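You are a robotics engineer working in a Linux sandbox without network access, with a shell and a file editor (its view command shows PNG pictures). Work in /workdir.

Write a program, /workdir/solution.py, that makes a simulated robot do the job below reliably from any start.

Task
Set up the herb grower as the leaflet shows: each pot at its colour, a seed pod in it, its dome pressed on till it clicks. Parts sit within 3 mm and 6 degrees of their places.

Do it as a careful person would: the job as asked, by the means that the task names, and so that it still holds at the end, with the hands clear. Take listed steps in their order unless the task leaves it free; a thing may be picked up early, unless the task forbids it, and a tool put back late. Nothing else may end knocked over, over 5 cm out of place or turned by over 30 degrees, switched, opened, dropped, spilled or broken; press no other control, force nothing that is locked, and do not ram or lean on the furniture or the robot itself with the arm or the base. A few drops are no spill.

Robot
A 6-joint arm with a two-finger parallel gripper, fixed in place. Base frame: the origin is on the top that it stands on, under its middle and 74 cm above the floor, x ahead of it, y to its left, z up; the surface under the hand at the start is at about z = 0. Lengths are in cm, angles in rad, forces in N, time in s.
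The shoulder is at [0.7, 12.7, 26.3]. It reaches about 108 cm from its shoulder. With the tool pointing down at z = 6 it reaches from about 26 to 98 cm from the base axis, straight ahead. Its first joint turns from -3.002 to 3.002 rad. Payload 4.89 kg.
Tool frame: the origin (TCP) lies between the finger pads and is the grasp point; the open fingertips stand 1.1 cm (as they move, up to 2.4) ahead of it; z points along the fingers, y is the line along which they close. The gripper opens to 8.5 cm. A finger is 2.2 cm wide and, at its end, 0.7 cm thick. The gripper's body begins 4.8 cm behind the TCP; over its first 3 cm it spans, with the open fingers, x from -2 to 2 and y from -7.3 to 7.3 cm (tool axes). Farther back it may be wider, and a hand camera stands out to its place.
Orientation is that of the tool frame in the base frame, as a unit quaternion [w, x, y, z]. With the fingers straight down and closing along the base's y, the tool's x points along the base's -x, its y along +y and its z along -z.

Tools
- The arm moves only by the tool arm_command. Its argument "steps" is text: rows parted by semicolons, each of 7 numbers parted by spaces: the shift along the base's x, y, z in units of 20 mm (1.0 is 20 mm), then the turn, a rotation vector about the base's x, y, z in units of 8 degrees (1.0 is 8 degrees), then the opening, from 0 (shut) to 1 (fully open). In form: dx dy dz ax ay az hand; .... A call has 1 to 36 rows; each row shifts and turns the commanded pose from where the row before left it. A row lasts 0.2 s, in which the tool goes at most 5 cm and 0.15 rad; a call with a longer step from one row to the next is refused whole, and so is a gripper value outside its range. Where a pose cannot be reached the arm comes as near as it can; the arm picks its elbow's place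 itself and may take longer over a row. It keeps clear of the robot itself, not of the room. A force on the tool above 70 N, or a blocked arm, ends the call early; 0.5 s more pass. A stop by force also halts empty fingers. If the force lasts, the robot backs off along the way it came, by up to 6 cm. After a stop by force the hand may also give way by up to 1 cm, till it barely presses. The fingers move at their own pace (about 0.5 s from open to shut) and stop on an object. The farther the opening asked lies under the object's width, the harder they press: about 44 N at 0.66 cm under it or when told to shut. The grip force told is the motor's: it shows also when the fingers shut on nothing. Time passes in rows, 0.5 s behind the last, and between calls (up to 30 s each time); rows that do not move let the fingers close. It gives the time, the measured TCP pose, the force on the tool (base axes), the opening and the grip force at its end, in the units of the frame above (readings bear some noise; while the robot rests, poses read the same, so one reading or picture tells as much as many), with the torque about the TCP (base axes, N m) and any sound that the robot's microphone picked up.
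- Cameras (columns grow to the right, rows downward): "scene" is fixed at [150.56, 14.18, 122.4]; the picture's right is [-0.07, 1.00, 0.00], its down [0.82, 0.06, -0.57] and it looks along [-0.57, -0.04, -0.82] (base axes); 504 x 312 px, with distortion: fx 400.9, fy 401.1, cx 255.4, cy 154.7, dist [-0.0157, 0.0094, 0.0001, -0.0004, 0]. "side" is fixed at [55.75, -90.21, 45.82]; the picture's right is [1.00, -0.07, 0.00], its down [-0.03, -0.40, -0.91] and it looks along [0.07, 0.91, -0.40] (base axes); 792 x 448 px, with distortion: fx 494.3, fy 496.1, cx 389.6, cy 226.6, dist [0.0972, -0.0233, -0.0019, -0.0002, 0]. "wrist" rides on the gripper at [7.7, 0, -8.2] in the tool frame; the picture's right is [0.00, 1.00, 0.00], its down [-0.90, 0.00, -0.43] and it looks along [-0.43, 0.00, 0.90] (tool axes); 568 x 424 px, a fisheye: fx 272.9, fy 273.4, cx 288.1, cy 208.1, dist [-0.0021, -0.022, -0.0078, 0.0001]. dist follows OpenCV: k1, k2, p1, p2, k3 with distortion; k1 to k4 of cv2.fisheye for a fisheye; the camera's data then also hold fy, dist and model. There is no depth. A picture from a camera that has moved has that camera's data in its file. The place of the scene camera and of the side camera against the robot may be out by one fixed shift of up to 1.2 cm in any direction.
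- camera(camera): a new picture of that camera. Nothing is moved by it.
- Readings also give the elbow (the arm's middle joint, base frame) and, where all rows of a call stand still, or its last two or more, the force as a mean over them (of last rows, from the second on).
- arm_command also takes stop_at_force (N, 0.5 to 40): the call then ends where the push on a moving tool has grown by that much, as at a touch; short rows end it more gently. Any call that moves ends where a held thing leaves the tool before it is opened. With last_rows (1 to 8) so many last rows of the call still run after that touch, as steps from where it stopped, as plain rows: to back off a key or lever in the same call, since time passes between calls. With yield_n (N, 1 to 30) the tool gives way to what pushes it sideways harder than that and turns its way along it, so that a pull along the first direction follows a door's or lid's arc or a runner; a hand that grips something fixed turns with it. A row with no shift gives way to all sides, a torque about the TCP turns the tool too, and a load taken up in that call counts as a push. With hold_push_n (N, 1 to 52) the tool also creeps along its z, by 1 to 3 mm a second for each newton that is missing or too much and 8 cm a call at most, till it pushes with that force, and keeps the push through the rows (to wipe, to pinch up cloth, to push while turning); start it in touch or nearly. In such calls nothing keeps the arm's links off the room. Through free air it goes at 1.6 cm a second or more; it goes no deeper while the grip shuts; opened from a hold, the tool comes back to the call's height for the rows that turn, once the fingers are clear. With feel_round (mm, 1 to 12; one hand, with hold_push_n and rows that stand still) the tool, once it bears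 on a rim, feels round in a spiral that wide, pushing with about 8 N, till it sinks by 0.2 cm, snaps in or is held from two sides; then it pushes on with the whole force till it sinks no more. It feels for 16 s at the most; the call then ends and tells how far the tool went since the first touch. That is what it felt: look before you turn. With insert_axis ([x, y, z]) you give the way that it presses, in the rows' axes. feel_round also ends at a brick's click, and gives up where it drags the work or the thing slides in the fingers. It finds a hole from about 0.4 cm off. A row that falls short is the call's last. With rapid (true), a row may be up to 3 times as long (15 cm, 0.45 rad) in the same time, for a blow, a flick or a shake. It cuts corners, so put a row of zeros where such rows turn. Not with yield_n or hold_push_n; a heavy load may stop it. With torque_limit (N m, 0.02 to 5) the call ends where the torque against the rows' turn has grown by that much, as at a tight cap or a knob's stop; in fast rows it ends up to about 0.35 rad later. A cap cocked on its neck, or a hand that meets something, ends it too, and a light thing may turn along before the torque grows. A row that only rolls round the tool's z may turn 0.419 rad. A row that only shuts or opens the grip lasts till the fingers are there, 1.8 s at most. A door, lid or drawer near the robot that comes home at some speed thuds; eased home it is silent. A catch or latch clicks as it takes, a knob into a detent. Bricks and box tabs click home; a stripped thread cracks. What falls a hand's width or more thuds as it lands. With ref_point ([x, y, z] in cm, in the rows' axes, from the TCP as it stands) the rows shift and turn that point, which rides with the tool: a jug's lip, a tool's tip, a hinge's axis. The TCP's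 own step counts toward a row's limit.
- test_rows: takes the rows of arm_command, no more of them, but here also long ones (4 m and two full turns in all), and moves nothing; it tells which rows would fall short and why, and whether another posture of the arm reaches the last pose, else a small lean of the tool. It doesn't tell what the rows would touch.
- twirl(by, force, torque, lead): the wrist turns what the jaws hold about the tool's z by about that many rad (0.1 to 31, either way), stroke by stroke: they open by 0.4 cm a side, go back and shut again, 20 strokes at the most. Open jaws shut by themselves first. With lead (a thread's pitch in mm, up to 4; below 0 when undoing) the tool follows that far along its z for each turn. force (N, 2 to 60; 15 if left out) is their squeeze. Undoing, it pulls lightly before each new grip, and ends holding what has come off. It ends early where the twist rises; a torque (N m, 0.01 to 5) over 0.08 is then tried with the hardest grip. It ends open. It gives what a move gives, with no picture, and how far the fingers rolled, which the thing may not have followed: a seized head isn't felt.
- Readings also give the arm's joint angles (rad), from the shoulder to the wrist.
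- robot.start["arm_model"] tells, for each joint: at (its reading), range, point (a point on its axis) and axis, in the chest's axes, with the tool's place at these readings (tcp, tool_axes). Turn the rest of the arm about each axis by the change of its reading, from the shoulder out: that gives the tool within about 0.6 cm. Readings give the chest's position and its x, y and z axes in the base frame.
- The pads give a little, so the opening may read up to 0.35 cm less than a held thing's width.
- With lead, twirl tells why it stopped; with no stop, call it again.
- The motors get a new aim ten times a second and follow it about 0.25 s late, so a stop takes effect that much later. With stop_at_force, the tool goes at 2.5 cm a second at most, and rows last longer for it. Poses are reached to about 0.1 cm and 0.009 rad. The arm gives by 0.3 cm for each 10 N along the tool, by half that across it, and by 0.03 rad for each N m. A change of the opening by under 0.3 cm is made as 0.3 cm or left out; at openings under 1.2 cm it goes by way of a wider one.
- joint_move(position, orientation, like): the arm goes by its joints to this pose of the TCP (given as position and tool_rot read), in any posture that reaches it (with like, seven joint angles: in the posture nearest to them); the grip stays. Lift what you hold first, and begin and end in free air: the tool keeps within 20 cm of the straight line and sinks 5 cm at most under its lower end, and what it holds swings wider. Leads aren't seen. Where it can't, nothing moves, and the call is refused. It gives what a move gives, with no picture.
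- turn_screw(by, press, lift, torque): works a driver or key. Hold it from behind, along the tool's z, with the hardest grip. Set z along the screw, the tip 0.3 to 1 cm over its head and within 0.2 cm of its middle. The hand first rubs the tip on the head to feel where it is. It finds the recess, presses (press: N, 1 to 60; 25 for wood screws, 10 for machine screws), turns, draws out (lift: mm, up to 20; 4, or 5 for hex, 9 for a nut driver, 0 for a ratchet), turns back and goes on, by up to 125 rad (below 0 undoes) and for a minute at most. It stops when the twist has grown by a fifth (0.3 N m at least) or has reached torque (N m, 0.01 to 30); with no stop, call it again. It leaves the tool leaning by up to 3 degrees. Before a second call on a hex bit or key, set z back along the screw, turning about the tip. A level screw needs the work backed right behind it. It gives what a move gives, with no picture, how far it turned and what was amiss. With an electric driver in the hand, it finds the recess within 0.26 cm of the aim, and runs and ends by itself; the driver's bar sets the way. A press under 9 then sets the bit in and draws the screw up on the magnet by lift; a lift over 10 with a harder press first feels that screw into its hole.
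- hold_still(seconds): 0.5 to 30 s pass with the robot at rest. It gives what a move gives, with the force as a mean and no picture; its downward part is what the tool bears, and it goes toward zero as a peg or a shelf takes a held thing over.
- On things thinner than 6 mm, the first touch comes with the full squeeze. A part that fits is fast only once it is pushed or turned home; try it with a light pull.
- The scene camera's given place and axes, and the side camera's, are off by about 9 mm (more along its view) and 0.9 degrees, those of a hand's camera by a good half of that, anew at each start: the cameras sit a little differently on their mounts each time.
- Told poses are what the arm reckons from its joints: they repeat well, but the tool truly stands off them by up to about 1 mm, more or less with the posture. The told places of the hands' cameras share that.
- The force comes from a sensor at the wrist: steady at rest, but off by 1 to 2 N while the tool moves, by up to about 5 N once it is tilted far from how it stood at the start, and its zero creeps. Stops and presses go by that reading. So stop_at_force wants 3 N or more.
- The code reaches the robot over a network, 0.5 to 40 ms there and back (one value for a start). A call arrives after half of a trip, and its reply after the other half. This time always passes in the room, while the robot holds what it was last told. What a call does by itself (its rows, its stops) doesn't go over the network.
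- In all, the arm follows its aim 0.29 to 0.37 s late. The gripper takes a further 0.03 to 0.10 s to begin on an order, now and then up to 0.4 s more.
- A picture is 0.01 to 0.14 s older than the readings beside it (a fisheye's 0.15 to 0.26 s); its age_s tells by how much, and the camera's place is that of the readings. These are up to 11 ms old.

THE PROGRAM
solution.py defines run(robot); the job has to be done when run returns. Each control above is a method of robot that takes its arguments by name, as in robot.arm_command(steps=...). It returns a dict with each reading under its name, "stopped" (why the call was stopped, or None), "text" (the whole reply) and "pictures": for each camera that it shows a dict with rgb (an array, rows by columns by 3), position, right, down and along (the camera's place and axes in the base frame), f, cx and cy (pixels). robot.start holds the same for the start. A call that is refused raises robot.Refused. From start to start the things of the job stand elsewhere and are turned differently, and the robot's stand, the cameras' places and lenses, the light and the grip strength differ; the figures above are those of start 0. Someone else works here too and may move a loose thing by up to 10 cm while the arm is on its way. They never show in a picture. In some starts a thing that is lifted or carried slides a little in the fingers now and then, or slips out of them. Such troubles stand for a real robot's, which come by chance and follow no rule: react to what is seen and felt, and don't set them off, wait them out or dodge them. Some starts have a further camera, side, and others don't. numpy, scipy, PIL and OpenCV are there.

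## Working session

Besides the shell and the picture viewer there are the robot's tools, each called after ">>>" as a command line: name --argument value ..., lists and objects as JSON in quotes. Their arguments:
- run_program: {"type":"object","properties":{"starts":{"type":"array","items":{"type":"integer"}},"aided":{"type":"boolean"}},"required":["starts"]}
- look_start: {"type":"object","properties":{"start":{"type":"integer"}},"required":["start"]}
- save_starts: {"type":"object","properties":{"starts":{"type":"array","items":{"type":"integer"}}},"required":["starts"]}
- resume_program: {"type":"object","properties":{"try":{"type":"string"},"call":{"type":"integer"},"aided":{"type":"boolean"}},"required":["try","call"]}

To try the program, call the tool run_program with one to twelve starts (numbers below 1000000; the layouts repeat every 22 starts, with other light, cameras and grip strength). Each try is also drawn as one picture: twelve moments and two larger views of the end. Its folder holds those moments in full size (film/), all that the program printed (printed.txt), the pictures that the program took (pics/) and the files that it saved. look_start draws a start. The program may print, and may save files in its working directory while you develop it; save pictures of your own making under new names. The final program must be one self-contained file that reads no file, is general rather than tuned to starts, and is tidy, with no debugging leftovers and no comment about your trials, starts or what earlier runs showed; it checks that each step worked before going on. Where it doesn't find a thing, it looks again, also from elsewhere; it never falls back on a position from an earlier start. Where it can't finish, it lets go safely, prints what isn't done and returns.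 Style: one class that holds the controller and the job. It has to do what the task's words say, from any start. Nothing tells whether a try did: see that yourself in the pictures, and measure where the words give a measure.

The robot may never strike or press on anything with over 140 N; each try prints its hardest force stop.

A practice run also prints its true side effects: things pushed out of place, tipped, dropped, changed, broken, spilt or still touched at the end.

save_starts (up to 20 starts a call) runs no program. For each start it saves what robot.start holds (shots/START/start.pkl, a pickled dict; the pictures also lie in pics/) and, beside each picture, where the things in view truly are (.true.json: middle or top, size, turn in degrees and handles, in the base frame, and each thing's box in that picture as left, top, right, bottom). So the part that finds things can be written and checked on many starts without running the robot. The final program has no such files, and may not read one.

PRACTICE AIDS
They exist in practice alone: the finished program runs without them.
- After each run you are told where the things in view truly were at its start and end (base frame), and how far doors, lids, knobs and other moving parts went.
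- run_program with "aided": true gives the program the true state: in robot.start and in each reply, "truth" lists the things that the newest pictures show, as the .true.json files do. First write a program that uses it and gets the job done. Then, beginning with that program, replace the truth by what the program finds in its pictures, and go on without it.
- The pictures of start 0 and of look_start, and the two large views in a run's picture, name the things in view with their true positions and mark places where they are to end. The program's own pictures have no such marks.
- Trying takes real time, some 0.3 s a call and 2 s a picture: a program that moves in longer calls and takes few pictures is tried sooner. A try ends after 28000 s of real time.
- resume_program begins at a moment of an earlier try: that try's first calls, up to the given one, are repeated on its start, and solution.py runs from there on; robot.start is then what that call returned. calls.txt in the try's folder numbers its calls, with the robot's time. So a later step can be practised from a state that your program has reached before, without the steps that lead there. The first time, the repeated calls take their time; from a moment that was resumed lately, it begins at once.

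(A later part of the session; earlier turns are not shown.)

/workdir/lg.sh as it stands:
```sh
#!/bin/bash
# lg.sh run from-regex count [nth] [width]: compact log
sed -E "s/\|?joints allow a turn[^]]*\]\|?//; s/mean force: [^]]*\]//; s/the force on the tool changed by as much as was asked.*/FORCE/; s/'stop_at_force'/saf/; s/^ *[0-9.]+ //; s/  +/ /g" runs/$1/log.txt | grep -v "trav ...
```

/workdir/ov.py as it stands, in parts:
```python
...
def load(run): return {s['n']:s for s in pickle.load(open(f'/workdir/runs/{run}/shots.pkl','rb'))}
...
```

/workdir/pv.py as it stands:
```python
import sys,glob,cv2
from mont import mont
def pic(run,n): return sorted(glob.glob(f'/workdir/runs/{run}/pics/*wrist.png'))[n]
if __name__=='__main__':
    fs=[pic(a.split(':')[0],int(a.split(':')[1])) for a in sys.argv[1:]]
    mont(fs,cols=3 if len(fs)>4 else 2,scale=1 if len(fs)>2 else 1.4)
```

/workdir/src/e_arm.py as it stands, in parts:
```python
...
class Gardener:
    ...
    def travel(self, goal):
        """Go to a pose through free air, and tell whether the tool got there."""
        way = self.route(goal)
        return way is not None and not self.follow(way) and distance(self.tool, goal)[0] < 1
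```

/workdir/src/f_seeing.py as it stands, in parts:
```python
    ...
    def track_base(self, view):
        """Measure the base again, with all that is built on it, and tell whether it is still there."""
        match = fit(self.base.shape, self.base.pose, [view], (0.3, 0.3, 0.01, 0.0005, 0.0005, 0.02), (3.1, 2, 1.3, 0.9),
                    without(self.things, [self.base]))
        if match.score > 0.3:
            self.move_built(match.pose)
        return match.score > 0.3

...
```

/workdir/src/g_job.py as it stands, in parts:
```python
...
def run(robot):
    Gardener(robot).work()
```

>>> run_program --starts '[202,217,221,230]' --aided true

```text
start 202: the program ran to its end; ended at 933 s after 543 calls; force stops 0; side effects: none; picture: runs/016_start202/film.png
truly, at the start (base frame, cm): herb grower base middle [52.8, 5.8, 3.5], turned -64.0 degrees; bamboo deck middle [87.8, 18.7, 2.0], turned 137.0 degrees; water gauge middle [91.4, 42.3, 5.4], turned -133.0 degrees; green net pot middle [49.5, -15.4, 3.4], turned 106.0 degrees; peat seed pod middle [43.8, -19.4, 3.5], turned -36.0 degrees; purple net pot middle [64.6, -18.8, 2.6], turned 8.0 degrees; peat seed pod middle [55.1, -37.3, 3.5], turned -64.0 degrees; yellow net pot middle [42.4, -9.9, 3.4], turned -135.0 degrees; peat seed pod middle [34.5, -16.5, 3.5], turned -177.0 degrees; red net pot middle [57.1, -24.2, 3.4], turned 31.0 degrees; peat seed pod middle [50.5, -29.0, 3.5], turned 37.0 degrees; lamp post middle [104.9, 29.7, 2.4], turned 47.0 degrees; grow lamp middle [92.8, 29.9, 3.4], turned -41.0 degrees; seedling dome middle [36.1, -27.6, 2.5], turned -135.0 degrees; seedling dome middle [48.7, -44.8, 2.2], turned -26.0 degrees; seedling dome middle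 [30.4, -21.9, 2.5], turned -135.0 degrees
truly, at the end (base frame, cm): herb grower base middle [52.8, 5.8, 3.5], turned -64.0 degrees; bamboo deck middle [51.4, 5.1, 6.6], turned -64.0 degrees; water gauge middle [56.0, -6.2, 6.6], turned 177.0 degrees; green net pot middle [47.6, 14.9, 6.0], turned 132.0 degrees; peat seed pod middle [50.2, 9.5, 6.5], turned 11.0 degrees; purple net pot middle [50.2, 9.5, 6.0], turned 20.0 degrees; peat seed pod middle [47.6, 14.8, 6.5], turned -15.0 degrees; yellow net pot middle [52.8, 4.1, 6.0], turned -124.0 degrees; peat seed pod middle [52.7, 4.1, 6.5], turned -156.0 degrees; red net pot middle [55.5, -1.3, 6.0], turned 43.0 degrees; peat seed pod middle [55.5, -1.3, 6.5], turned 91.0 degrees; lamp post middle [56.8, 7.7, 13.5], turned 116.0 degrees; grow lamp middle [53.8, 6.3, 22.2], turned -64.0 degrees; seedling dome middle [50.2, 9.5, 9.0], turned -64.0 degrees; seedling dome middle [47.6, 14.9, 9.0], turned 28.0 degrees; seedling dome middle [55.5, -1.3, 9.0], turned -109.0 degrees

start 217: the program ran to its end; ended at 944 s after 552 calls; force stops 0; side effects: none; picture: runs/016_start217/film.png
truly, at the start (base frame, cm): herb grower base middle [57.7, 7.9, 3.5], turned 50.0 degrees; bamboo deck middle [89.6, 19.7, 2.0], turned 138.0 degrees; water gauge middle [92.8, 43.4, 5.4], turned -132.0 degrees; green net pot middle [47.4, -15.0, 3.4], turned -136.0 degrees; peat seed pod middle [41.2, -20.9, 3.5], turned -136.0 degrees; purple net pot middle [66.5, -21.1, 2.6], turned -48.0 degrees; peat seed pod middle [53.7, -34.9, 3.5], turned 162.0 degrees; yellow net pot middle [44.7, -8.3, 3.4], turned -61.0 degrees; peat seed pod middle [32.9, -5.9, 1.4], turned 38.0 degrees; red net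 pot middle [54.6, -20.5, 3.4], turned 79.0 degrees; peat seed pod middle [43.5, -25.9, 3.5], turned 10.0 degrees; lamp post middle [106.5, 31.0, 2.4], turned 48.0 degrees; grow lamp middle [97.3, 28.3, 3.4], turned -42.0 degrees; seedling dome middle [35.1, -26.8, 2.5], turned -136.0 degrees; seedling dome middle [47.4, -44.0, 2.3], turned 135.0 degrees; seedling dome middle [29.6, -21.0, 2.5], turned -136.0 degrees
truly, at the end (base frame, cm): herb grower base middle [57.7, 7.9, 3.5], turned 50.0 degrees; bamboo deck middle [58.8, 6.9, 6.6], turned 50.0 degrees; water gauge middle [67.2, 15.7, 6.6], turned -157.0 degrees; green net pot middle [51.5, -0.6, 6.0], turned -131.0 degrees; peat seed pod middle [55.3, 3.9, 6.5], turned -103.0 degrees; purple net pot middle [55.2, 4.0, 6.0], turned -10.0 degrees; peat seed pod middle [51.5, -0.6, 6.5], turned 179.0 degrees; yellow net pot middle [59.1, 8.6, 6.0], turned -58.0 degrees; peat seed pod middle [63.2, 13.1, 6.5], turned 172.0 degrees; red net pot middle [63.0, 13.2, 6.0], turned 127.0 degrees; peat seed pod middle [59.0, 8.6, 6.5], turned 42.0 degrees; lamp post middle [54.3, 10.8, 13.5], turned 50.0 degrees; grow lamp middle [56.9, 8.7, 22.2], turned 50.0 degrees; seedling dome middle [59.1, 8.6, 9.0], turned -146.0 degrees; seedling dome middle [51.5, -0.6, 9.0], turned 169.0 degrees; seedling dome middle [63.0, 13.2, 9.0], turned -57.0 degrees

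start 221: the program ran to its end; ended at 1385 s after 851 calls; force stops 1, the hardest at 110 N; side effects: none; picture: runs/016_start221/film.png
truly, at the start (base frame, cm): herb grower base middle [44.7, -1.0, 3.5], turned -41.0 degrees; bamboo deck middle [77.1, 7.0, 2.0], turned 130.0 degrees; water gauge middle [83.4, 30.0, 5.4], turned -140.0 degrees; green net pot middle [36.2, -27.7, 3.4], turned -136.0 degrees; peat seed pod middle [28.4, -30.5, 3.5], turned 147.0 degrees; purple net pot middle [49.7, -28.0, 2.6], turned 139.0 degrees; peat seed pod middle [45.3, -49.3, 2.7], turned 134.0 degrees; yellow net pot middle [30.6, -22.0, 3.4], turned -136.0 degrees; peat seed pod middle [20.1, -21.1, 1.4], turned 40.0 degrees; red net pot middle [45.3, -38.5, 3.4], turned 14.0 degrees; peat seed pod middle [35.7, -39.4, 3.5], turned -136.0 degrees; lamp post middle [95.4, 15.9, 2.4], turned 40.0 degrees; grow lamp middle [89.2, 8.4, 3.4], turned -49.0 degrees; seedling dome middle [24.0, -39.6, 2.5], turned -136.0 degrees; seedling dome middle [37.6, -53.7, 2.5], turned 114.0 degrees; seedling dome middle [18.4, -33.9, 2.5], turned -136.0 degrees
truly, at the end (base frame, cm): herb grower base middle [42.1, -2.6, 3.5], turned -59.0 degrees; bamboo deck middle [40.8, -3.5, 6.6], turned -59.0 degrees; water gauge middle [46.5, -14.3, 6.6], turned 156.0 degrees; green net pot middle [36.1, 6.0, 6.0], turned -104.0 degrees; peat seed pod middle [42.4, -4.4, 6.5], turned 177.0 degrees; purple net pot middle [39.3, 0.8, 6.0], turned 165.0 degrees; peat seed pod middle [36.2, 6.1, 6.5], turned -179.0 degrees; yellow net pot middle [42.3, -4.5, 6.0], turned -118.0 degrees; peat seed pod middle [45.5, -9.4, 6.5], turned 129.0 degrees; red net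 pot middle [45.5, -9.4, 6.0], turned 26.0 degrees; peat seed pod middle [39.3, 0.9, 6.5], turned -108.0 degrees; lamp post middle [29.5, -4.1, 5.2], turned 135.0 degrees; grow lamp middle [71.1, -5.3, 2.2], turned -90.0 degrees; seedling dome middle [36.1, 6.0, 9.0], turned -150.0 degrees; seedling dome middle [42.3, -4.5, 9.0], turned 115.0 degrees; seedling dome middle [45.5, -9.4, 9.0], turned -19.0 degrees
DEPTH))
    ~~~~~~~~~~~~^^^^^^^^^^^^^^^^^^^^^^^^^^^^^^^^^^^^^^^^^^^^^^^^^^^^^^^^^^^^^^^^^^^^^
  File "solution.py", line 1541, in _inst
    return _install(self, name, support, place)
  File "solution.py", line 1513, in outer
    r = inner(self, *a, **k)
  File "solution.py", line 1437, in install
    raise RuntimeError(f"the {name} could not be fitted")
RuntimeError: the lamp could not be fitted

start 230: the program ran to its end; ended at 1478 s after 922 calls; force stops 0; side effects: none; picture: runs/016_start230/film.png
truly, at the start (base frame, cm): herb grower base middle [52.3, 5.7, 3.5], turned 45.0 degrees; bamboo deck middle [86.8, 15.2, 2.0], turned 140.0 degrees; water gauge middle [89.3, 39.0, 5.4], turned -130.0 degrees; green net pot middle [45.7, -18.8, 3.4], turned 142.0 degrees; peat seed pod middle [36.9, -27.9, 3.5], turned 92.0 degrees; purple net pot middle [61.0, -22.2, 2.6], turned -96.0 degrees; peat seed pod middle [50.1, -38.3, 3.5], turned -176.0 degrees; yellow net pot middle [38.8, -14.1, 3.4], turned -140.0 degrees; peat seed pod middle [32.3, -16.0, 3.5], turned -1.0 degrees; red net pot middle [52.3, -29.7, 3.4], turned 40.0 degrees; peat seed pod middle [44.8, -30.1, 3.5], turned 32.0 degrees; lamp post middle [103.4, 27.0, 2.4], turned 50.0 degrees; grow lamp middle [94.3, 24.0, 3.4], turned -40.0 degrees; seedling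 dome middle [31.0, -31.2, 2.5], turned -140.0 degrees; seedling dome middle [47.7, -45.7, 2.2], turned 34.0 degrees; seedling dome middle [25.8, -25.1, 2.5], turned -140.0 degrees
truly, at the end (base frame, cm): herb grower base middle [52.3, 5.7, 3.5], turned 45.0 degrees; bamboo deck middle [53.4, 4.6, 6.6], turned 45.0 degrees; water gauge middle [62.6, 12.6, 6.6], turned -145.0 degrees; green net pot middle [45.4, -2.3, 6.0], turned 143.0 degrees; peat seed pod middle [54.1, 6.3, 6.5], turned 152.0 degrees; purple net pot middle [49.6, 2.0, 6.0], turned -65.0 degrees; peat seed pod middle [45.3, -2.3, 6.5], turned -143.0 degrees; yellow net pot middle [54.0, 6.2, 6.0], turned -155.0 degrees; peat seed pod middle [58.1, 10.5, 6.5], turned 40.0 degrees; red net pot middle [58.1, 10.5, 6.0], turned 116.0 degrees; peat seed pod middle [49.8, 1.9, 6.5], turned 91.0 degrees; lamp post middle [49.2, 8.8, 13.5], turned 45.0 degrees; grow lamp middle [51.5, 6.4, 22.2], turned 45.0 degrees; seedling dome middle [54.0, 6.2, 9.0], turned -65.0 degrees; seedling dome middle [49.6, 2.0, 9.0], turned 48.0 degrees; seedling dome middle [58.1, 10.5, 9.0], turned -32.0 degrees
```

View /workdir/runs/016_start202/film.png

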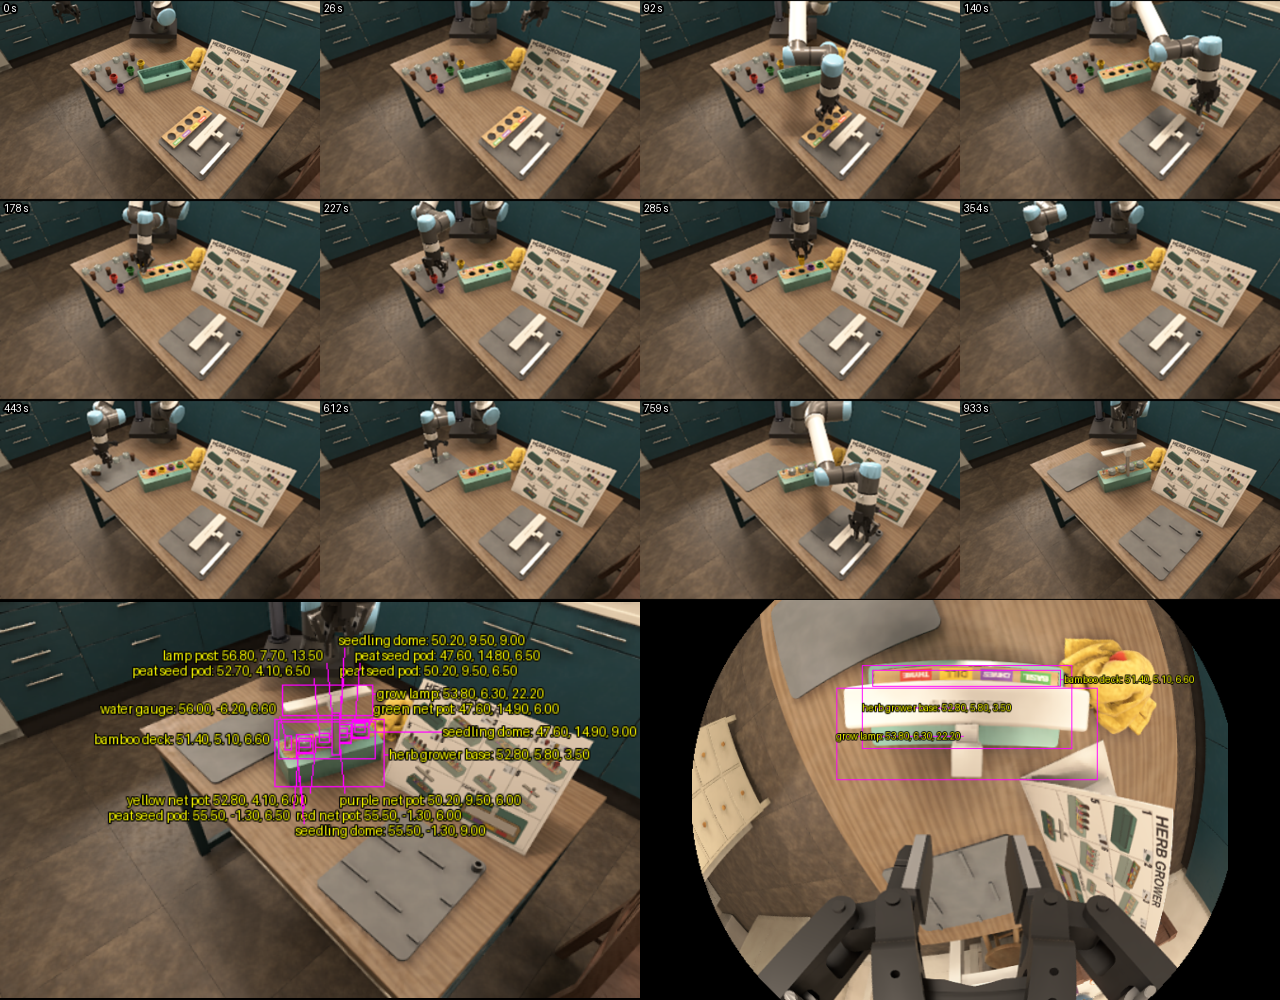

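```bash
cd /workdir && ./lg.sh 016_start221 '>> install post' 200 1 165 | grep -v "track_held\|track_seat\|add \|None" | head -90
```

```text
c441 >> install post base<44.72 -1.01 0.06 tilt0.1 yaw-41.4> (0.00,4.60,3.50)
c441 >> take plan(post<88.90 23.51 2.31 tilt89.9 yaw38.8> c-3.05 lean-90 <94.02 17.37 4.13 tilt177.8 yaw130.3>)
c442 . 18 [93.83 17.20 11.15] F [0.30 0.40 0.20] gap 3.60 0.10 stops so far: 1, the hardest at 110 N
c444 track post<88.93 23.46 2.40 tilt90.1 yaw115.6> (pic91) -> True TRUE[95.4, 15.9, 2.4] y40.0 t90 err[0.02 -0.05 -0.03]
c445 . 8 {saf: 5} [94.16 17.35 7.22] F [0.00 0.30 -0.20] gap 3.60 0.00 stops so far: 1, the hardest at 110 N
c447 track post<88.96 23.46 2.39 tilt90.1 yaw141.0> (pic91,pic92) -> True TRUE[95.4, 15.9, 2.4] y40.0 t90 err[0.04 -0.06 -0.03]
c448 . 11 {saf: 5} [94.11 17.36 4.10] F [0.10 0.00 -0.20] gap 3.60 0.00 stops so far: 1, the hardest at 110 N
c449 . 2 [94.12 17.36 4.13] F [-0.10 0.40 -0.20] gap 1.60 35.40 stops so far: 1, the hardest at 110 N
c450 . 5 [94.10 17.38 8.14] F [0.30 0.00 -1.00] gap 1.60 34.60 stops so far: 1, the hardest at 110 N
c450 >> lay_down (R,R,R,R,..8)
c451 . 16 [69.37 -4.13 5.51] F [-0.10 -0.20 -0.80] gap 1.60 35.60 stops so far: 1, the hardest at 110 N
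c452 . 21 {saf: 4} [69.41 -4.22 2.67] F [0.70 0.40 0.50] gap 1.60 35.20 stops so far: 1, the hardest at 110 N|stopped in row 19: FORCE
c453 . 2 [69.39 -4.23 2.64] F [0.30 0.30 -0.20] gap 2.41 0.00 stops so far: 1, the hardest at 110 N
c454 . 4 [69.33 -4.23 8.62] F [0.20 0.60 -0.80] gap 2.41 0.00 stops so far: 1, the hardest at 110 N
c454 >> lose post<63.76 1.40 0.90 tilt89.7 yaw-22.4>
c454 >> search post [70.85 -5.65 0.96]
c455 . 9 [66.15 -5.01 27.31] F [1.00 0.00 -0.70] gap 2.41 0.00 stops so far: 1, the hardest at 110 N
c458 . 8 [67.16 -8.58 27.43] F [0.60 -0.20 -0.40] gap 2.41 0.00 stops so far: 1, the hardest at 110 N
c461 . 14 [68.04 -1.82 27.28] F [0.60 0.40 -0.60] gap 2.41 0.10 stops so far: 1, the hardest at 110 N
c463 >> take plan(post<63.67 1.44 0.72 tilt89.8 yaw-109.4> c0.48 lean-45 <72.07 -6.89 2.59 tilt135.2 yaw134.9>)
c464 . 8 [75.60 -10.38 7.53] F [2.50 0.60 -0.60] gap 3.60 0.00 stops so far: 1, the hardest at 110 N
c466 track post<63.74 1.41 0.79 tilt90.1 yaw137.6> (pic96) -> True TRUE[70.8, -5.6, 0.8] y45.0 t90 err[0.03 -0.03 -0.03]
c467 . 8 {saf: 5} [73.68 -8.45 4.74] F [2.70 0.60 -0.50] gap 3.60 0.10 stops so far: 1, the hardest at 110 N
c469 track post<63.78 1.40 0.78 tilt90.3 yaw133.7> (pic96,pic97) -> True TRUE[70.8, -5.6, 0.8] y45.0 t90 err[0.07 -0.05 -0.06]
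c470 . 11 {saf: 5} [72.19 -6.86 2.49] F [2.80 1.20 -0.50] gap 3.60 0.10 stops so far: 1, the hardest at 110 N
c471 . 2 [72.19 -6.86 2.51] F [2.70 0.20 0.70] gap 1.60 35.20 stops so far: 1, the hardest at 110 N
c472 . 5 [72.17 -6.85 6.48] F [2.70 0.60 -1.40] gap 1.60 35.60 stops so far: 1, the hardest at 110 N
c473 . 18 [46.37 3.52 23.95] F [-1.30 -1.30 -1.00] gap 1.60 35.60 stops so far: 1, the hardest at 110 N
c475 note held fit0.64<47.73 2.31 12.16 tilt0.2 yaw-41.2> <47.72 2.30 12.16 tilt0.3 yaw-41.2>
c476 . 2 [46.33 3.67 21.81] F [-1.50 -1.40 -1.00] gap 1.60 35.30 stops so far: 1, the hardest at 110 N
c477 . 6 {saf: 4} [46.31 3.67 19.66] F [-1.30 -1.30 -0.90] gap 1.60 36.40 stops so far: 1, the hardest at 110 N
c479 note held fit0.58<47.61 2.51 7.87 tilt0.3 yaw-41.5> <47.63 2.49 7.88 tilt0.2 yaw-41.5>
c480 . 4 [46.31 3.61 19.41] F [-1.60 -0.90 -0.80] gap 1.60 36.20 stops so far: 1, the hardest at 110 N
c481 . 4 [46.31 3.62 19.42] F [-1.30 -1.50 -0.70] gap 1.60 35.50 stops so far: 1, the hardest at 110 N
c482 . 4 [46.34 3.57 19.45] F [-1.10 -1.10 -0.70] gap 1.60 35.60 stops so far: 1, the hardest at 110 N
c483 . 12 {saf: 4} [46.34 3.59 18.96] F [-1.40 -1.30 -0.40] gap 1.60 35.60 stops so far: 1, the hardest at 110 N|stopped in row 6: FORCE
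c483 note height 3.61 [0.00 0.00 0.00]
c484 . 2 [46.32 3.58 19.59] F [-1.60 -1.20 -0.70] gap 1.60 35.80 stops so far: 1, the hardest at 110 N
c486 note held fit0.63<47.69 2.49 7.70 tilt0.7 yaw-41.1> <47.68 2.51 7.70 tilt0.3 yaw-41.1>
c487 . 4 [46.22 3.71 19.59] F [-1.50 -1.40 -0.90] gap 1.60 35.60 stops so far: 1, the hardest at 110 N
c488 . 4 [46.23 3.71 19.51] F [-1.10 -1.20 -0.60] gap 1.60 35.50 stops so far: 1, the hardest at 110 N
c489 . 4 [46.23 3.70 19.56] F [-1.60 -1.00 -0.70] gap 1.60 35.90 stops so far: 1, the hardest at 110 N
c490 . 12 {saf: 4} [46.22 3.68 18.89] F [-1.40 -1.00 -0.80] gap 1.60 35.90 stops so far: 1, the hardest at 110 N|stopped in row 7: FORCE
c490 note height 3.44 [0.00 0.00 0.00]
c491 . 2 [46.22 3.66 19.55] F [-1.70 -1.10 -0.80] gap 1.60 35.60 stops so far: 1, the hardest at 110 N
c493 note held fit0.64<47.68 2.50 7.72 tilt0.2 yaw-41.4> <47.69 2.47 7.73 tilt0.2 yaw-41.4>
c494 . 4 [46.21 3.71 19.53] F [-1.80 -1.60 -0.80] gap 1.60 35.90 stops so far: 1, the hardest at 110 N
c495 . 4 [46.30 3.68 19.50] F [-1.50 -1.20 -0.70] gap 1.60 35.40 stops so far: 1, the hardest at 110 N
c496 . 4 [46.24 3.67 19.46] F [-1.50 -0.80 -0.50] gap 1.60 35.80 stops so far: 1, the hardest at 110 N
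c497 . 12 {saf: 4} [46.23 3.69 18.86] F [-1.60 -1.00 -0.50] gap 1.60 35.60 stops so far: 1, the hardest at 110 N|stopped in row 8: FORCE
c497 note height 3.46 [0.00 0.00 0.00]
c498 . 2 [46.23 3.69 19.52] F [-1.40 -1.60 -0.50] gap 1.60 35.70 stops so far: 1, the hardest at 110 N
c500 note held fit0.73<47.73 2.41 6.94 tilt0.2 yaw-41.4> <47.71 2.44 7.74 tilt0.3 yaw-41.4>
c501 . 5 [46.20 3.77 20.22] F [-1.90 -1.30 -0.60] gap 1.60 34.80 stops so far: 1, the hardest at 110 N
c502 . 4 [46.18 3.81 20.19] F [-1.50 -1.00 -0.50] gap 1.60 35.50 stops so far: 1, the hardest at 110 N
c503 . 4 [46.24 3.86 20.31] F [-1.80 -1.70 -0.50] gap 1.60 35.50 stops so far: 1, the hardest at 110 N
c504 . 13 {saf: 4} [46.27 3.82 18.94] F [-1.70 -1.60 -0.40] gap 1.60 35.70 stops so far: 1, the hardest at 110 N|stopped in row 13: FORCE
c505 . 19 {saf: 12} [46.21 3.81 15.71] F [-0.60 -2.10 6.50] gap 1.60 36.20 stops so far: 1, the hardest at 110 N
c505 note height -0.43 [0.06 0.00 0.00]
c506 . 2 [46.21 3.80 15.67] F [-1.60 -1.60 0.00] gap 2.37 0.00 stops so far: 1, the hardest at 110 N
c507 . 4 [42.89 6.66 19.71] F [-1.20 -1.60 -0.30] gap 2.37 0.10 stops so far: 1, the hardest at 110 N
c510 . 23 [44.10 -2.10 28.37] F [0.10 0.50 0.00] gap 2.37 0.10 stops so far: 1, the hardest at 110 N
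c513 . 16 [43.94 6.95 28.36] F [-0.10 -0.70 0.10] gap 2.37 0.10 stops so far: 1, the hardest at 110 N
c515 note seated fit0.67<47.77 2.48 3.53 tilt0.2 yaw-41.8> <47.68 2.47 3.57 tilt0.1 yaw-41.3>
c515 seated post<47.75 2.48 3.57 tilt0.2 yaw-41.4> post -> True TRUE[47.7, 2.5, 13.5] y49.0 t0 err[0.02 -0.03 0.07]
c515 >> install lamp post<47.75 2.48 3.57 tilt0.2 yaw-41.4> (-0.00,-3.10,17.00)
c515 >> take plan(lamp<89.22 8.24 1.59 tilt3.4 yaw-49.2> c-1.43 lean0 <91.45 10.42 4.85 tilt176.6 yaw-139.2>)
c516 . 17 [91.19 10.75 11.87] F [0.30 0.10 -0.20] gap 4.76 0.10 stops so far: 1, the hardest at 110 N
c518 track lamp<89.19 8.36 1.60 tilt3.5 yaw-49.2> (pic106) -> True TRUE[89.2, 8.4, 3.4] y-49.0 t3 err[-0.03 0.08 -0.00]
c519 . 9 {saf: 5} [91.35 10.71 7.79] F [0.40 0.10 0.20] gap 4.76 0.00 stops so far: 1, the hardest at 110 N
c521 track lamp<89.20 8.36 1.62 tilt3.5 yaw-49.2> (pic106,pic107) -> True TRUE[89.2, 8.4, 3.4] y-49.0 t3 err[-0.03 0.08 0.01]
c522 . 10 {saf: 5} [91.34 10.58 4.89] F [0.70 -0.10 0.10] gap 4.76 0.10 stops so far: 1, the hardest at 110 N
c523 . 2 [91.33 10.58 4.92] F [-0.20 0.20 1.30] gap 2.79 44.70 stops so far: 1, the hardest at 110 N
c524 . 5 [91.37 10.59 8.33] F [0.40 0.10 -1.60] gap 2.79 42.80 stops so far: 1, the hardest at 110 N
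c525 . 17 [47.62 2.43 31.89] F [0.60 -0.20 -1.10] gap 2.79 43.30 stops so far: 1, the hardest at 110 N
c527 note held fit0.35<45.68 0.24 28.60 tilt0.6 yaw-41.8> <45.62 0.14 28.60 tilt0.3 yaw-41.8>
c528 . 2 [47.65 2.24 29.92] F [0.60 0.00 -1.40] gap 2.79 43.20 stops so far: 1, the hardest at 110 N
c529 . 6 {saf: 4} [47.68 2.26 27.62] F [0.60 -0.10 -0.70] gap 2.79 42.60 stops so far: 1, the hardest at 110 N
c531 note held fit0.41<45.68 0.05 24.35 tilt1.2 yaw-41.3> <45.71 0.05 24.35 tilt0.2 yaw-41.3>
c532 . 4 [47.71 2.32 27.35] F [0.50 0.10 -1.30] gap 2.79 43.40 stops so far: 1, the hardest at 110 N
c533 . 4 [47.64 2.33 27.33] F [0.50 -0.20 -1.20] gap 2.79 42.10 stops so far: 1, the hardest at 110 N
c534 . 4 [47.73 2.22 27.42] F [0.70 0.10 -1.00] gap 2.79 43.70 stops so far: 1, the hardest at 110 N
c535 . 13 {saf: 4} [47.71 2.36 26.05] F [0.30 0.10 -0.30] gap 2.79 43.00 stops so far: 1, the hardest at 110 N
c536 . 17 {saf: 12} [47.81 2.40 26.02] F [0.50 0.00 1.50] gap 2.79 42.10 stops so far: 1, the hardest at 110 N|stopped in row 4: FORCE
c536 note height 2.24 [0.00 0.00 0.00]
c537 . 3 [47.71 2.41 27.38] F [0.10 0.10 -1.30] gap 2.79 42.80 stops so far: 1, the hardest at 110 N
c539 note held fit0.40<45.66 0.17 24.15 tilt0.4 yaw-41.3> <45.67 0.16 24.15 tilt0.3 yaw-41.4>
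c540 . 4 [47.73 2.33 27.31] F [0.80 0.10 -0.70] gap 2.79 42.20 stops so far: 1, the hardest at 110 N
c541 . 4 [47.73 2.37 27.38] F [0.50 0.10 -1.10] gap 2.79 42.80 stops so far: 1, the hardest at 110 N
c542 . 4 [47.74 2.29 27.37] F [0.50 0.00 -1.00] gap 2.79 42.80 stops so far: 1, the hardest at 110 N
```

```bash
cd /workdir && sed -i 's/s\/  +\/ \/g"/s\/stops so far[^|]*\\|?\/\/; s\/  +\/ \/g"/' lg.sh && cat > dg.sh <<'EOF'
#!/bin/bash
# dg.sh run... : one-line digest per run
for r in "$@"; do echo "== $r $(tail -1 runs/$r/log.txt | cut -c1-14)"; awk '
/>> install/{n=$5; printf " | %s:", substr(n,1,4)}
/note height/{printf " h%s", $5}
/>> lose/{printf " LOSE"} />> lay_down/{printf " LAY"} />> find_base/{printf " FB"} />> press/{printf " P"} />> search/{printf " S"}
/take -> False/{printf " take!"} /track_base.*False/{printf " base!"} /seated .*-> False/{printf " seat!"} /travel.*-> False/{printf " trav!"}
/heard/{match($0,/heard: [a-z, ]*/); printf " (%s)", substr($0,RSTART+7,RLENGTH-7)}
/stopped/&&!/changed by as much/{printf " STOP@%s",$2}
/Error/{printf " %s",$0}
END{print ""}' runs/$r/log.txt; done
EOF
chmod +x dg.sh; ./dg.sh 016_start{202,217,221,230}; grep -n "stopped" runs/016_start221/log.txt | grep -v "changed by as much" | cut -c1-400
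```

```text
== 016_start202  933.3 c543   
 | deck: h0.48 h0.01 | gaug: h0.00 | gree: h-0.00 | purp: h-0.12 | yell: h-0.16 | red: h-0.18 | pod: h1.32 | pod: h1.29 | pod: LOSE S take! h1.19 | pod: h2.19 | dome: h0.03 P (snap) | dome: h0.09 P (snap) | dome: h0.10 P (snap) | dome: h0.11 P (snap) | post: LAY LOSE S h-0.03 | lamp: h-0.06 seat! h-0.01
== 016_start217  944.0 c552   
 | deck: h0.01 | gaug: h0.00 | gree: h-0.09 | purp: h-0.10 | yell: h-0.10 | red: h-0.11 | pod: h1.16 | pod: LOSE S take! h1.30 | pod: h1.26 | pod: STOP@c280 take! LOSE S LAY LOSE S h2.23 | dome: h0.11 P (snap) | dome: h0.99 h0.00 P (snap) | dome: h0.06 P (snap) | dome: h0.06 P (snap) | post: LAY LOSE S h3.52 h0.72 | lamp: h0.02
== 016_start221 
 | deck: h0.04 | gaug: h-0.08 | gree: h-0.12 | purp: h-0.10 | yell: h-0.10 | red: STOP@c181 h-0.16 | pod: h1.25 | pod: h1.26 | pod: h1.31 | pod: LAY LOSE S h2.16 | dome: h0.07 P (snap) | dome: h1.23 h1.29 h0.12 P (snap) | dome: h0.04 P (snap) | dome: h0.07 P (snap) | post: LAY LOSE S h3.61 h3.44 h3.46 h-0.43 | lamp: h2.24 h2.28 h2.27 h2.29 base! FB base! LAY LOSE S base! FB base! LAY LOSE S base! FB base! LAY LOSE S base! FB base! LAY LOSE S base! FB base! LAY LOSE S base! FB base! LAY LOSE S base! FB base! LAY LOSE S base! FB base! LAY LOSE S     raise RuntimeError(f"the {name} could not be fitted") RuntimeError: the lamp could not be fitted
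== 016_start230 1477.5 c922   
 | deck: h0.76 h0.02 | gaug: h-0.07 | gree: h-0.12 | purp: h-0.08 | yell: h-0.07 | red: h-0.06 | pod: h1.33 | pod: h1.25 | pod: h1.18 | pod: h1.28 | dome: h0.10 P (snap) | dome: h0.14 P (snap) | dome: h0.10 P (snap) | dome: h0.09 P (snap) | post: LAY LOSE S h2.51 h2.49 h2.48 h2.46 h2.48 h2.48 h2.49 h2.50 h2.45 h2.48 h2.45 h2.45 h2.45 h2.45 h2.45 h2.42 h2.42 h2.41 h2.40 h2.39 h2.40 h2.36 h2.37 h2.38 FB h2.56 h2.56 h2.55 h2.81 h2.80 h2.80 h2.82 h2.81 h2.77 h2.79 h2.79 h2.78 h2.81 h2.79 h2.79 h2.79 h2.79 h2.80 h2.76 h2.78 h2.77 h2.77 h2.76 h2.74 LAY LOSE S h0.20 | lamp: h0.03
248: 319.9 c181     . 18 {'stop_at_force': 12} [49.92 -6.45 9.56] F [-0.40 -1.10 4.30] gap 4.00 11.80 stops so far: 1, the hardest at 110 N|stopped in row 18: the force on the tool passed its limit at 110 N (the readings are from after the stop); the commanded pose is now the measured one
```

```bash
cd /workdir && ./lg.sh 016_start221 '^c17[3-9]' 16 1 200; echo; ./lg.sh 016_start217 '^c27[5-9]' 16 1 230; echo; ./lg.sh 016_start230 '>> install post' 52 1 150 | tail -32
```

```text
c173 . 2 [49.97 -6.56 16.31] F [0.20 -0.40 -0.20] gap 4.00 10.20 
c174 . 6 {saf: 4} [49.95 -6.57 14.11] F [0.20 -0.70 0.20] gap 4.00 10.60 
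c176 note held fit0.42<49.95 -6.53 7.84 tilt0.4 yaw-25.9> <49.97 -6.54 7.84 tilt0.4 yaw-25.9>
c176 track_held pic42 -> None TRUE[49.9, -6.5, 10.4] y48.0 t0 err[0.05 -0.06 0.04] in_hand<0.03 0.00 6.26 tilt179.7 yaw-180.0>
c176 track_seat pic42 red pot -> <49.93 -6.54 3.46 tilt0.1 yaw-41.3> 
c177 . 4 [49.93 -6.57 13.88] F [0.50 -0.70 -0.30] gap 4.00 10.10 
c178 . 4 [49.92 -6.48 13.92] F [0.00 -0.70 0.20] gap 4.00 10.20 
c179 . 4 [49.96 -6.59 13.91] F [-0.10 -0.80 -0.40] gap 4.00 10.30 
c180 . 12 {saf: 4} [49.89 -6.60 12.37] F [-0.20 -0.60 0.40] gap 4.00 10.80 
c181 . 18 {saf: 12} [49.92 -6.45 9.56] F [-0.40 -1.10 4.30] gap 4.00 11.80 stopped in row 18: the force on the tool passed its limit at 110 N (the readings are from after the stop); the commanded pose
c181 note height -0.16 [0.00 0.00 0.00]
c182 . 2 [49.95 -6.42 9.66] F [-0.50 -0.60 -0.10] gap 4.88 0.00 
c183 . 4 [49.85 -6.42 15.60] F [-0.30 -0.80 -0.20] gap 4.88 0.00 
c185 note seated fit0.67<49.91 -6.43 3.46 tilt0.5 yaw-41.3> <49.88 -6.53 3.46 tilt0.1 yaw-41.3>
c185 seated red pot<49.89 -6.43 3.46 tilt0.1 yaw-41.3> red pot -> True TRUE[49.8, -6.4, 6.0] y48.0 t0 err[0.09 -0.05 0.06]
c185 >> install pod green pot<36.44 5.36 3.45 tilt0.0 yaw-41.3> (0,0,0.38)

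c275 . 9 {saf: 5} [34.27 -7.64 6.14] F [0.00 -1.30 -0.60] gap 5.05 0.10 
c277 track pod<34.58 -8.05 1.16 tilt83.1 yaw126.6> (pic63,pic64) -> True TRUE[32.9, -5.9, 1.4] y38.0 t85 err[0.10 0.01 0.07]
c278 . 11 {saf: 5} [33.45 -6.40 3.43] F [-0.10 -1.60 -0.80] gap 5.05 0.00 
c279 . 2 [33.48 -6.46 3.54] F [-0.80 -0.90 4.70] gap 2.85 39.90 
c280 . 7 [33.44 -6.43 6.68] F [-0.20 -1.30 -1.10] gap 2.67 0.10 stopped in row 5: the held thing left the tool; the commanded pose is now the measured one
c280 take -> False 
c281 . 2 [33.44 -6.43 6.68] F [-0.10 -1.40 -1.30] gap 3.88 0.10 
c282 . 4 [34.99 -8.58 12.02] F [-0.10 -1.10 -1.50] gap 3.88 0.10 
c282 >> lose pod<34.65 -8.03 4.42 tilt83.3 yaw-54.9>
c282 >> search pod [33.03 -5.89 4.74]
c283 . 8 [27.86 -5.33 27.91] F [0.20 -0.90 -0.30] gap 3.88 0.10 
c286 . 8 [29.07 -9.33 28.01] F [0.10 -0.20 -0.10] gap 3.88 0.00 
c289 . 14 [29.81 -1.88 27.88] F [0.00 -1.20 0.00] gap 3.88 0.10 
c291 add pod (pic65,pic66,pic67) -> True 
c291 search -> None 
c291 lose -> None 

c445 search -> None 
c445 lose -> None 
c445 lay_down -> None 
c445 >> take plan(post<63.63 -11.99 0.81 tilt90.3 yaw-174.0> c0.24 lean-45 <72.01 -3.63 2.59 tilt134.7 yaw-134.8>)
c446 . 17 [75.56 -0.12 7.56] F [-0.20 -0.30 1.00] gap 3.60 0.20 
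c448 track post<63.70 -11.90 0.79 tilt90.1 yaw-133.2> (pic90) -> True TRUE[70.7, -5.0, 0.8] y135.0 t90 err[0.06 0.18 -0.04]
c449 . 8 {saf: 5} [73.58 -1.97 4.63] F [0.10 -0.40 1.10] gap 3.60 0.10 
c451 track post<63.72 -11.91 0.78 tilt90.2 yaw-136.4> (pic90,pic91) -> True TRUE[70.7, -5.0, 0.8] y135.0 t90 err[0.08 0.17 -0.06]
c452 . 10 {saf: 5} [72.04 -3.57 2.57] F [0.20 -0.10 1.40] gap 3.60 0.00 
c453 . 2 [72.03 -3.56 2.55] F [0.40 -0.20 0.80] gap 1.60 31.60 
c454 . 5 [72.11 -3.56 6.55] F [0.60 -0.40 0.40] gap 1.60 31.70 
c455 . 21 [47.68 10.32 23.82] F [-1.00 -1.20 0.70] gap 1.60 31.70 
c457 note held fit0.46<49.06 9.02 12.03 tilt0.3 yaw-45.5> <49.02 8.97 12.03 tilt0.1 yaw-45.5>
c457 track_held pic92 -> None TRUE[49.0, 9.0, 21.7] y44.0 t0 err[0.02 0.04 0.33] in_hand<7.03 0.06 9.62 tilt135.1 yaw-179.9>
c457 track_seat pic92 post -> <49.09 9.01 3.52 tilt0.1 yaw45.0> 
c458 . 2 [47.77 10.18 21.81] F [-0.20 -1.00 0.90] gap 1.60 31.50 
c459 . 6 {saf: 4} [47.85 10.28 19.59] F [0.00 -1.60 0.70] gap 1.60 30.80 
c461 note held fit0.68<49.85 8.33 6.63 tilt5.5 yaw-44.4> <49.11 9.04 7.82 tilt0.4 yaw-44.4>
c461 track_held pic93 -> None TRUE[49.1, 9.0, 17.5] y45.0 t0 err[0.12 0.05 -0.91] in_hand<7.13 0.08 11.18 tilt140.8 yaw-179.9>
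c461 track_seat pic93 post -> <49.12 9.04 3.52 tilt0.1 yaw45.0> 
c462 . 6 [47.96 10.10 20.72] F [-0.70 -1.40 0.90] gap 1.60 31.40 
c463 . 4 [47.89 10.10 20.82] F [0.20 -0.90 -0.20] gap 1.60 31.50 
c464 . 4 [47.97 10.05 20.76] F [-0.30 -1.10 -0.10] gap 1.60 31.40 
c465 . 12 {saf: 4} [47.98 10.04 19.38] F [0.40 -1.40 0.40] gap 1.60 31.50 
c466 . 19 {saf: 12} [48.00 10.05 19.20] F [0.50 -1.50 1.60] gap 1.60 32.00 stopped in row 5: FORCE
c466 note height 2.51 [0.00 0.00 0.00]
c467 . 4 [48.01 10.06 20.79] F [-0.40 -1.20 -0.30] gap 1.60 32.00 
c469 note held fit0.65<49.11 9.06 7.59 tilt0.2 yaw-45.0> <49.14 9.06 7.59 tilt0.2 yaw-45.0>
c469 track_held pic94 -> None TRUE[49.1, 8.9, 18.5] y45.0 t6 err[0.04 0.13 -0.91] in_hand<7.15 0.07 11.18 tilt140.7 yaw-179.9>
c469 track_seat pic94 post -> <49.09 9.01 3.52 tilt0.1 yaw45.1> 
c470 . 4 [47.86 10.03 20.77] F [0.00 -0.90 0.10] gap 1.60 31.40 
c471 . 4 [47.96 10.04 20.80] F [-0.50 -1.40 0.60] gap 1.60 31.80 
```

```bash
cd /workdir && ./lg.sh 016_start221 '^c52[5-9]' 62 1 165 | grep -v "None$" | grep -v "^c5[345][0-9] \. 4 \["; echo; ./lg.sh 016_start202 '>> install lamp' 40 1 165 | grep "note\|seat\|track_held"
```

```text
c525 . 17 [47.62 2.43 31.89] F [0.60 -0.20 -1.10] gap 2.79 43.30 
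c527 note held fit0.35<45.68 0.24 28.60 tilt0.6 yaw-41.8> <45.62 0.14 28.60 tilt0.3 yaw-41.8>
c527 track_held pic108 -> None TRUE[45.8, 0.3, 28.2] y-42.0 t0 err[-0.10 -0.02 2.20] in_hand<2.95 0.03 3.29 tilt179.6 yaw-90.0>
c527 track_seat pic108 lamp -> <45.65 0.06 20.56 tilt0.2 yaw-41.4> 
c528 . 2 [47.65 2.24 29.92] F [0.60 0.00 -1.40] gap 2.79 43.20 
c529 . 6 {saf: 4} [47.68 2.26 27.62] F [0.60 -0.10 -0.70] gap 2.79 42.60 
c531 note held fit0.41<45.68 0.05 24.35 tilt1.2 yaw-41.3> <45.71 0.05 24.35 tilt0.2 yaw-41.3>
c531 track_held pic109 -> None TRUE[45.8, 0.1, 23.9] y-41.0 t1 err[-0.11 -0.03 2.25] in_hand<2.96 0.05 3.29 tilt178.5 yaw-90.1>
c531 track_seat pic109 lamp -> <45.64 0.07 20.56 tilt0.2 yaw-41.4> 
c535 . 13 {saf: 4} [47.71 2.36 26.05] F [0.30 0.10 -0.30] gap 2.79 43.00 
c536 . 17 {saf: 12} [47.81 2.40 26.02] F [0.50 0.00 1.50] gap 2.79 42.10 stopped in row 4: FORCE
c536 note height 2.24 [0.00 0.00 0.00]
c537 . 3 [47.71 2.41 27.38] F [0.10 0.10 -1.30] gap 2.79 42.80 
c539 note held fit0.40<45.66 0.17 24.15 tilt0.4 yaw-41.3> <45.67 0.16 24.15 tilt0.3 yaw-41.4>
c539 track_held pic110 -> None TRUE[45.7, 0.2, 23.7] y-41.0 t1 err[-0.01 0.00 2.25] in_hand<2.96 0.06 3.29 tilt178.3 yaw-90.2>
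c539 track_seat pic110 lamp -> <45.66 0.07 20.56 tilt0.2 yaw-41.3> 
c543 . 12 {saf: 4} [47.75 2.23 26.05] F [0.60 0.20 2.20] gap 2.79 42.80 
c544 . 17 {saf: 12} [47.76 2.25 26.05] F [0.70 0.40 1.00] gap 2.79 42.70 stopped in row 4: FORCE
c544 note height 2.28 [0.00 0.00 0.00]
c545 . 3 [47.69 2.30 27.36] F [0.40 0.50 -1.40] gap 2.79 43.00 
c547 note held fit0.42<45.65 0.10 24.14 tilt0.2 yaw-41.3> <45.64 0.05 24.14 tilt0.3 yaw-41.2>
c547 track_held pic111 -> None TRUE[45.7, 0.1, 23.7] y-41.0 t1 err[-0.01 0.03 2.24] in_hand<2.92 0.08 3.28 tilt178.3 yaw-90.0>
c547 track_seat pic111 lamp -> <45.67 0.09 20.56 tilt0.2 yaw-41.4> 
c549 . 12 {saf: 4} [47.70 2.24 26.04] F [0.60 -0.30 -0.50] gap 2.79 42.70 
c550 . 17 {saf: 12} [47.72 2.26 26.04] F [0.50 0.20 0.90] gap 2.79 42.70 stopped in row 4: FORCE
c550 note height 2.27 [0.00 0.00 0.00]
c551 . 3 [47.73 2.27 27.38] F [0.70 0.00 -1.60] gap 2.79 43.10 
c553 note held fit0.42<45.69 0.08 24.13 tilt0.3 yaw-41.8> <45.67 0.08 24.13 tilt0.1 yaw-41.8>
c553 track_held pic112 -> None TRUE[45.8, 0.1, 23.7] y-42.0 t1 err[-0.08 0.01 2.23] in_hand<2.90 0.07 3.28 tilt178.1 yaw-90.1>
c553 track_seat pic112 lamp -> <45.67 0.08 20.56 tilt0.2 yaw-41.4> 
c555 . 12 {saf: 4} [47.79 2.33 26.05] F [0.20 0.10 0.60] gap 2.79 42.90 stopped in row 12: FORCE
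c556 . 17 {saf: 12} [47.75 2.33 26.04] F [0.30 0.20 1.30] gap 2.79 43.30 stopped in row 4: FORCE
c556 note height 2.29 [0.06 0.00 0.00]
c557 . 3 [47.72 2.34 27.29] F [0.30 0.00 -1.40] gap 2.79 43.30 
c559 track_base pic113 -> False 
c559 insert -> False 
c559 >> find_base
c560 . 9 [38.79 -0.68 38.25] F [0.90 0.10 -1.90] gap 2.83 43.20 
c563 . 8 [40.25 -5.06 38.28] F [0.20 0.10 -1.50] gap 2.83 42.90 
c566 . 14 [40.86 3.48 38.24] F [1.20 0.10 -1.30] gap 2.83 43.20 
c568 find_base -> None 
c569 . 15 [47.64 2.31 31.68] F [0.30 -0.10 -1.60] gap 2.79 42.50 
c571 track_base pic117 -> False 
c571 insert -> False 
c572 . 1 [47.64 2.30 31.68] F [0.30 -0.30 -1.80] gap 2.79 43.40 
c572 >> lay_down (R,R,R,R,..8)
c573 . 14 [73.77 -5.28 6.30] F [0.30 -0.60 1.30] gap 2.79 43.30 
c574 . 22 {saf: 4} [73.77 -5.28 5.63] F [0.60 0.40 -1.00] gap 2.79 42.80 stopped in row 5: FORCE
c575 . 2 [73.77 -5.28 5.64] F [0.40 0.30 -0.10] gap 3.64 0.10 
c576 . 4 [73.94 -5.19 11.67] F [0.80 -0.10 -0.60] gap 3.64 0.10 
c576 >> lose lamp<70.76 -5.22 2.44 tilt0.3 yaw-89.8>
c576 >> search lamp [70.82 -5.23 4.24]
c577 . 6 [66.05 -4.63 27.37] F [1.40 0.10 -0.30] gap 3.64 0.00 
c580 . 8 [67.12 -8.17 27.27] F [0.60 -0.30 -0.30] gap 3.64 0.10 

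c498 note held fit0.57<54.06 6.47 28.52 tilt0.8 yaw-64.6> <54.07 6.45 28.52 tilt0.2 yaw-64.7>
c498 track_held pic104 -> None TRUE[54.1, 6.5, 30.3] y-65.0 t0 err[0.02 0.01 0.02] in_hand<3.49 0.02 2.60 tilt167.3 yaw-90.1>
c498 track_seat pic104 lamp -> <54.12 6.47 20.51 tilt0.0 yaw-64.5> 
c502 note held fit0.61<54.08 6.47 24.32 tilt0.4 yaw-64.3> <54.10 6.47 24.33 tilt0.4 yaw-64.2>
c502 track_held pic105 -> None TRUE[54.2, 6.4, 26.1] y-64.0 t0 err[-0.06 0.10 0.02] in_hand<3.52 0.03 2.60 tilt167.3 yaw-90.0>
c502 track_seat pic105 lamp -> <54.13 6.51 20.51 tilt0.0 yaw-64.4> 
c507 note height -0.06 [0.00 0.00 0.00]
c511 note seated fit0.54<53.73 6.39 20.47 tilt1.5 yaw-64.5> <54.13 6.51 20.51 tilt0.0 yaw-64.4>
c517 note seated fit0.65<53.74 6.39 20.41 tilt1.5 yaw-64.5> <54.13 6.51 20.51 tilt0.0 yaw-64.4>
c517 seated lamp<53.74 6.39 20.41 tilt1.5 yaw-64.5> lamp -> False TRUE[53.8, 6.3, 22.2] y-64.0 t3 err[-0.06 0.11 0.01]
```

```bash
cd /workdir && python3 pv.py 016_start221:107 016_start221:108 016_start221:112 016_start221:113 016_start221:114 016_start202:105; ls v/*.png | head -40 | tr '\n' ' '; python3 -c "
import json
d=json.load(open('shots/2/pics/000_scene.true.json')); print({k:(v if k!='things' else '') for k,v in d.items()}); print(set(k for t in d['things'] for k in t))
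"; sed -n 1,12p mont.py
```

```text
v/a.png v/b.png v/c.png v/sc0.png v/sc1.png {'time_s': 0.0, 'things': ''}
{'size', 'centre', 'tilt', 'box', 'yaw', 'name', 'foot_top_z'}
import sys,cv2,glob,numpy as np
def mont(files,out='v/a.png',cols=2,scale=1.0,crop=None,rot=False):
    ims=[]
    for f in files:
        im=cv2.imread(f) if isinstance(f,str) else f
        if crop: im=im[crop[1]:crop[3],crop[0]:crop[2]]
        if rot: im=im[::-1,::-1]
        im=cv2.resize(im,None,fx=scale,fy=scale,interpolation=cv2.INTER_CUBIC if scale>1 else cv2.INTER_AREA)
        if isinstance(f,str): cv2.putText(im,f.split('/')[-1][:-4],(3,14),0,0.45,(0,255,255),1)
        ims.append(im)
    h=max(i.shape[0] for i in ims); w=max(i.shape[1] for i in ims)
    rows=(len(ims)+cols-1)//cols; M=np.zeros((rows*h,cols*w,3),np.uint8)
```

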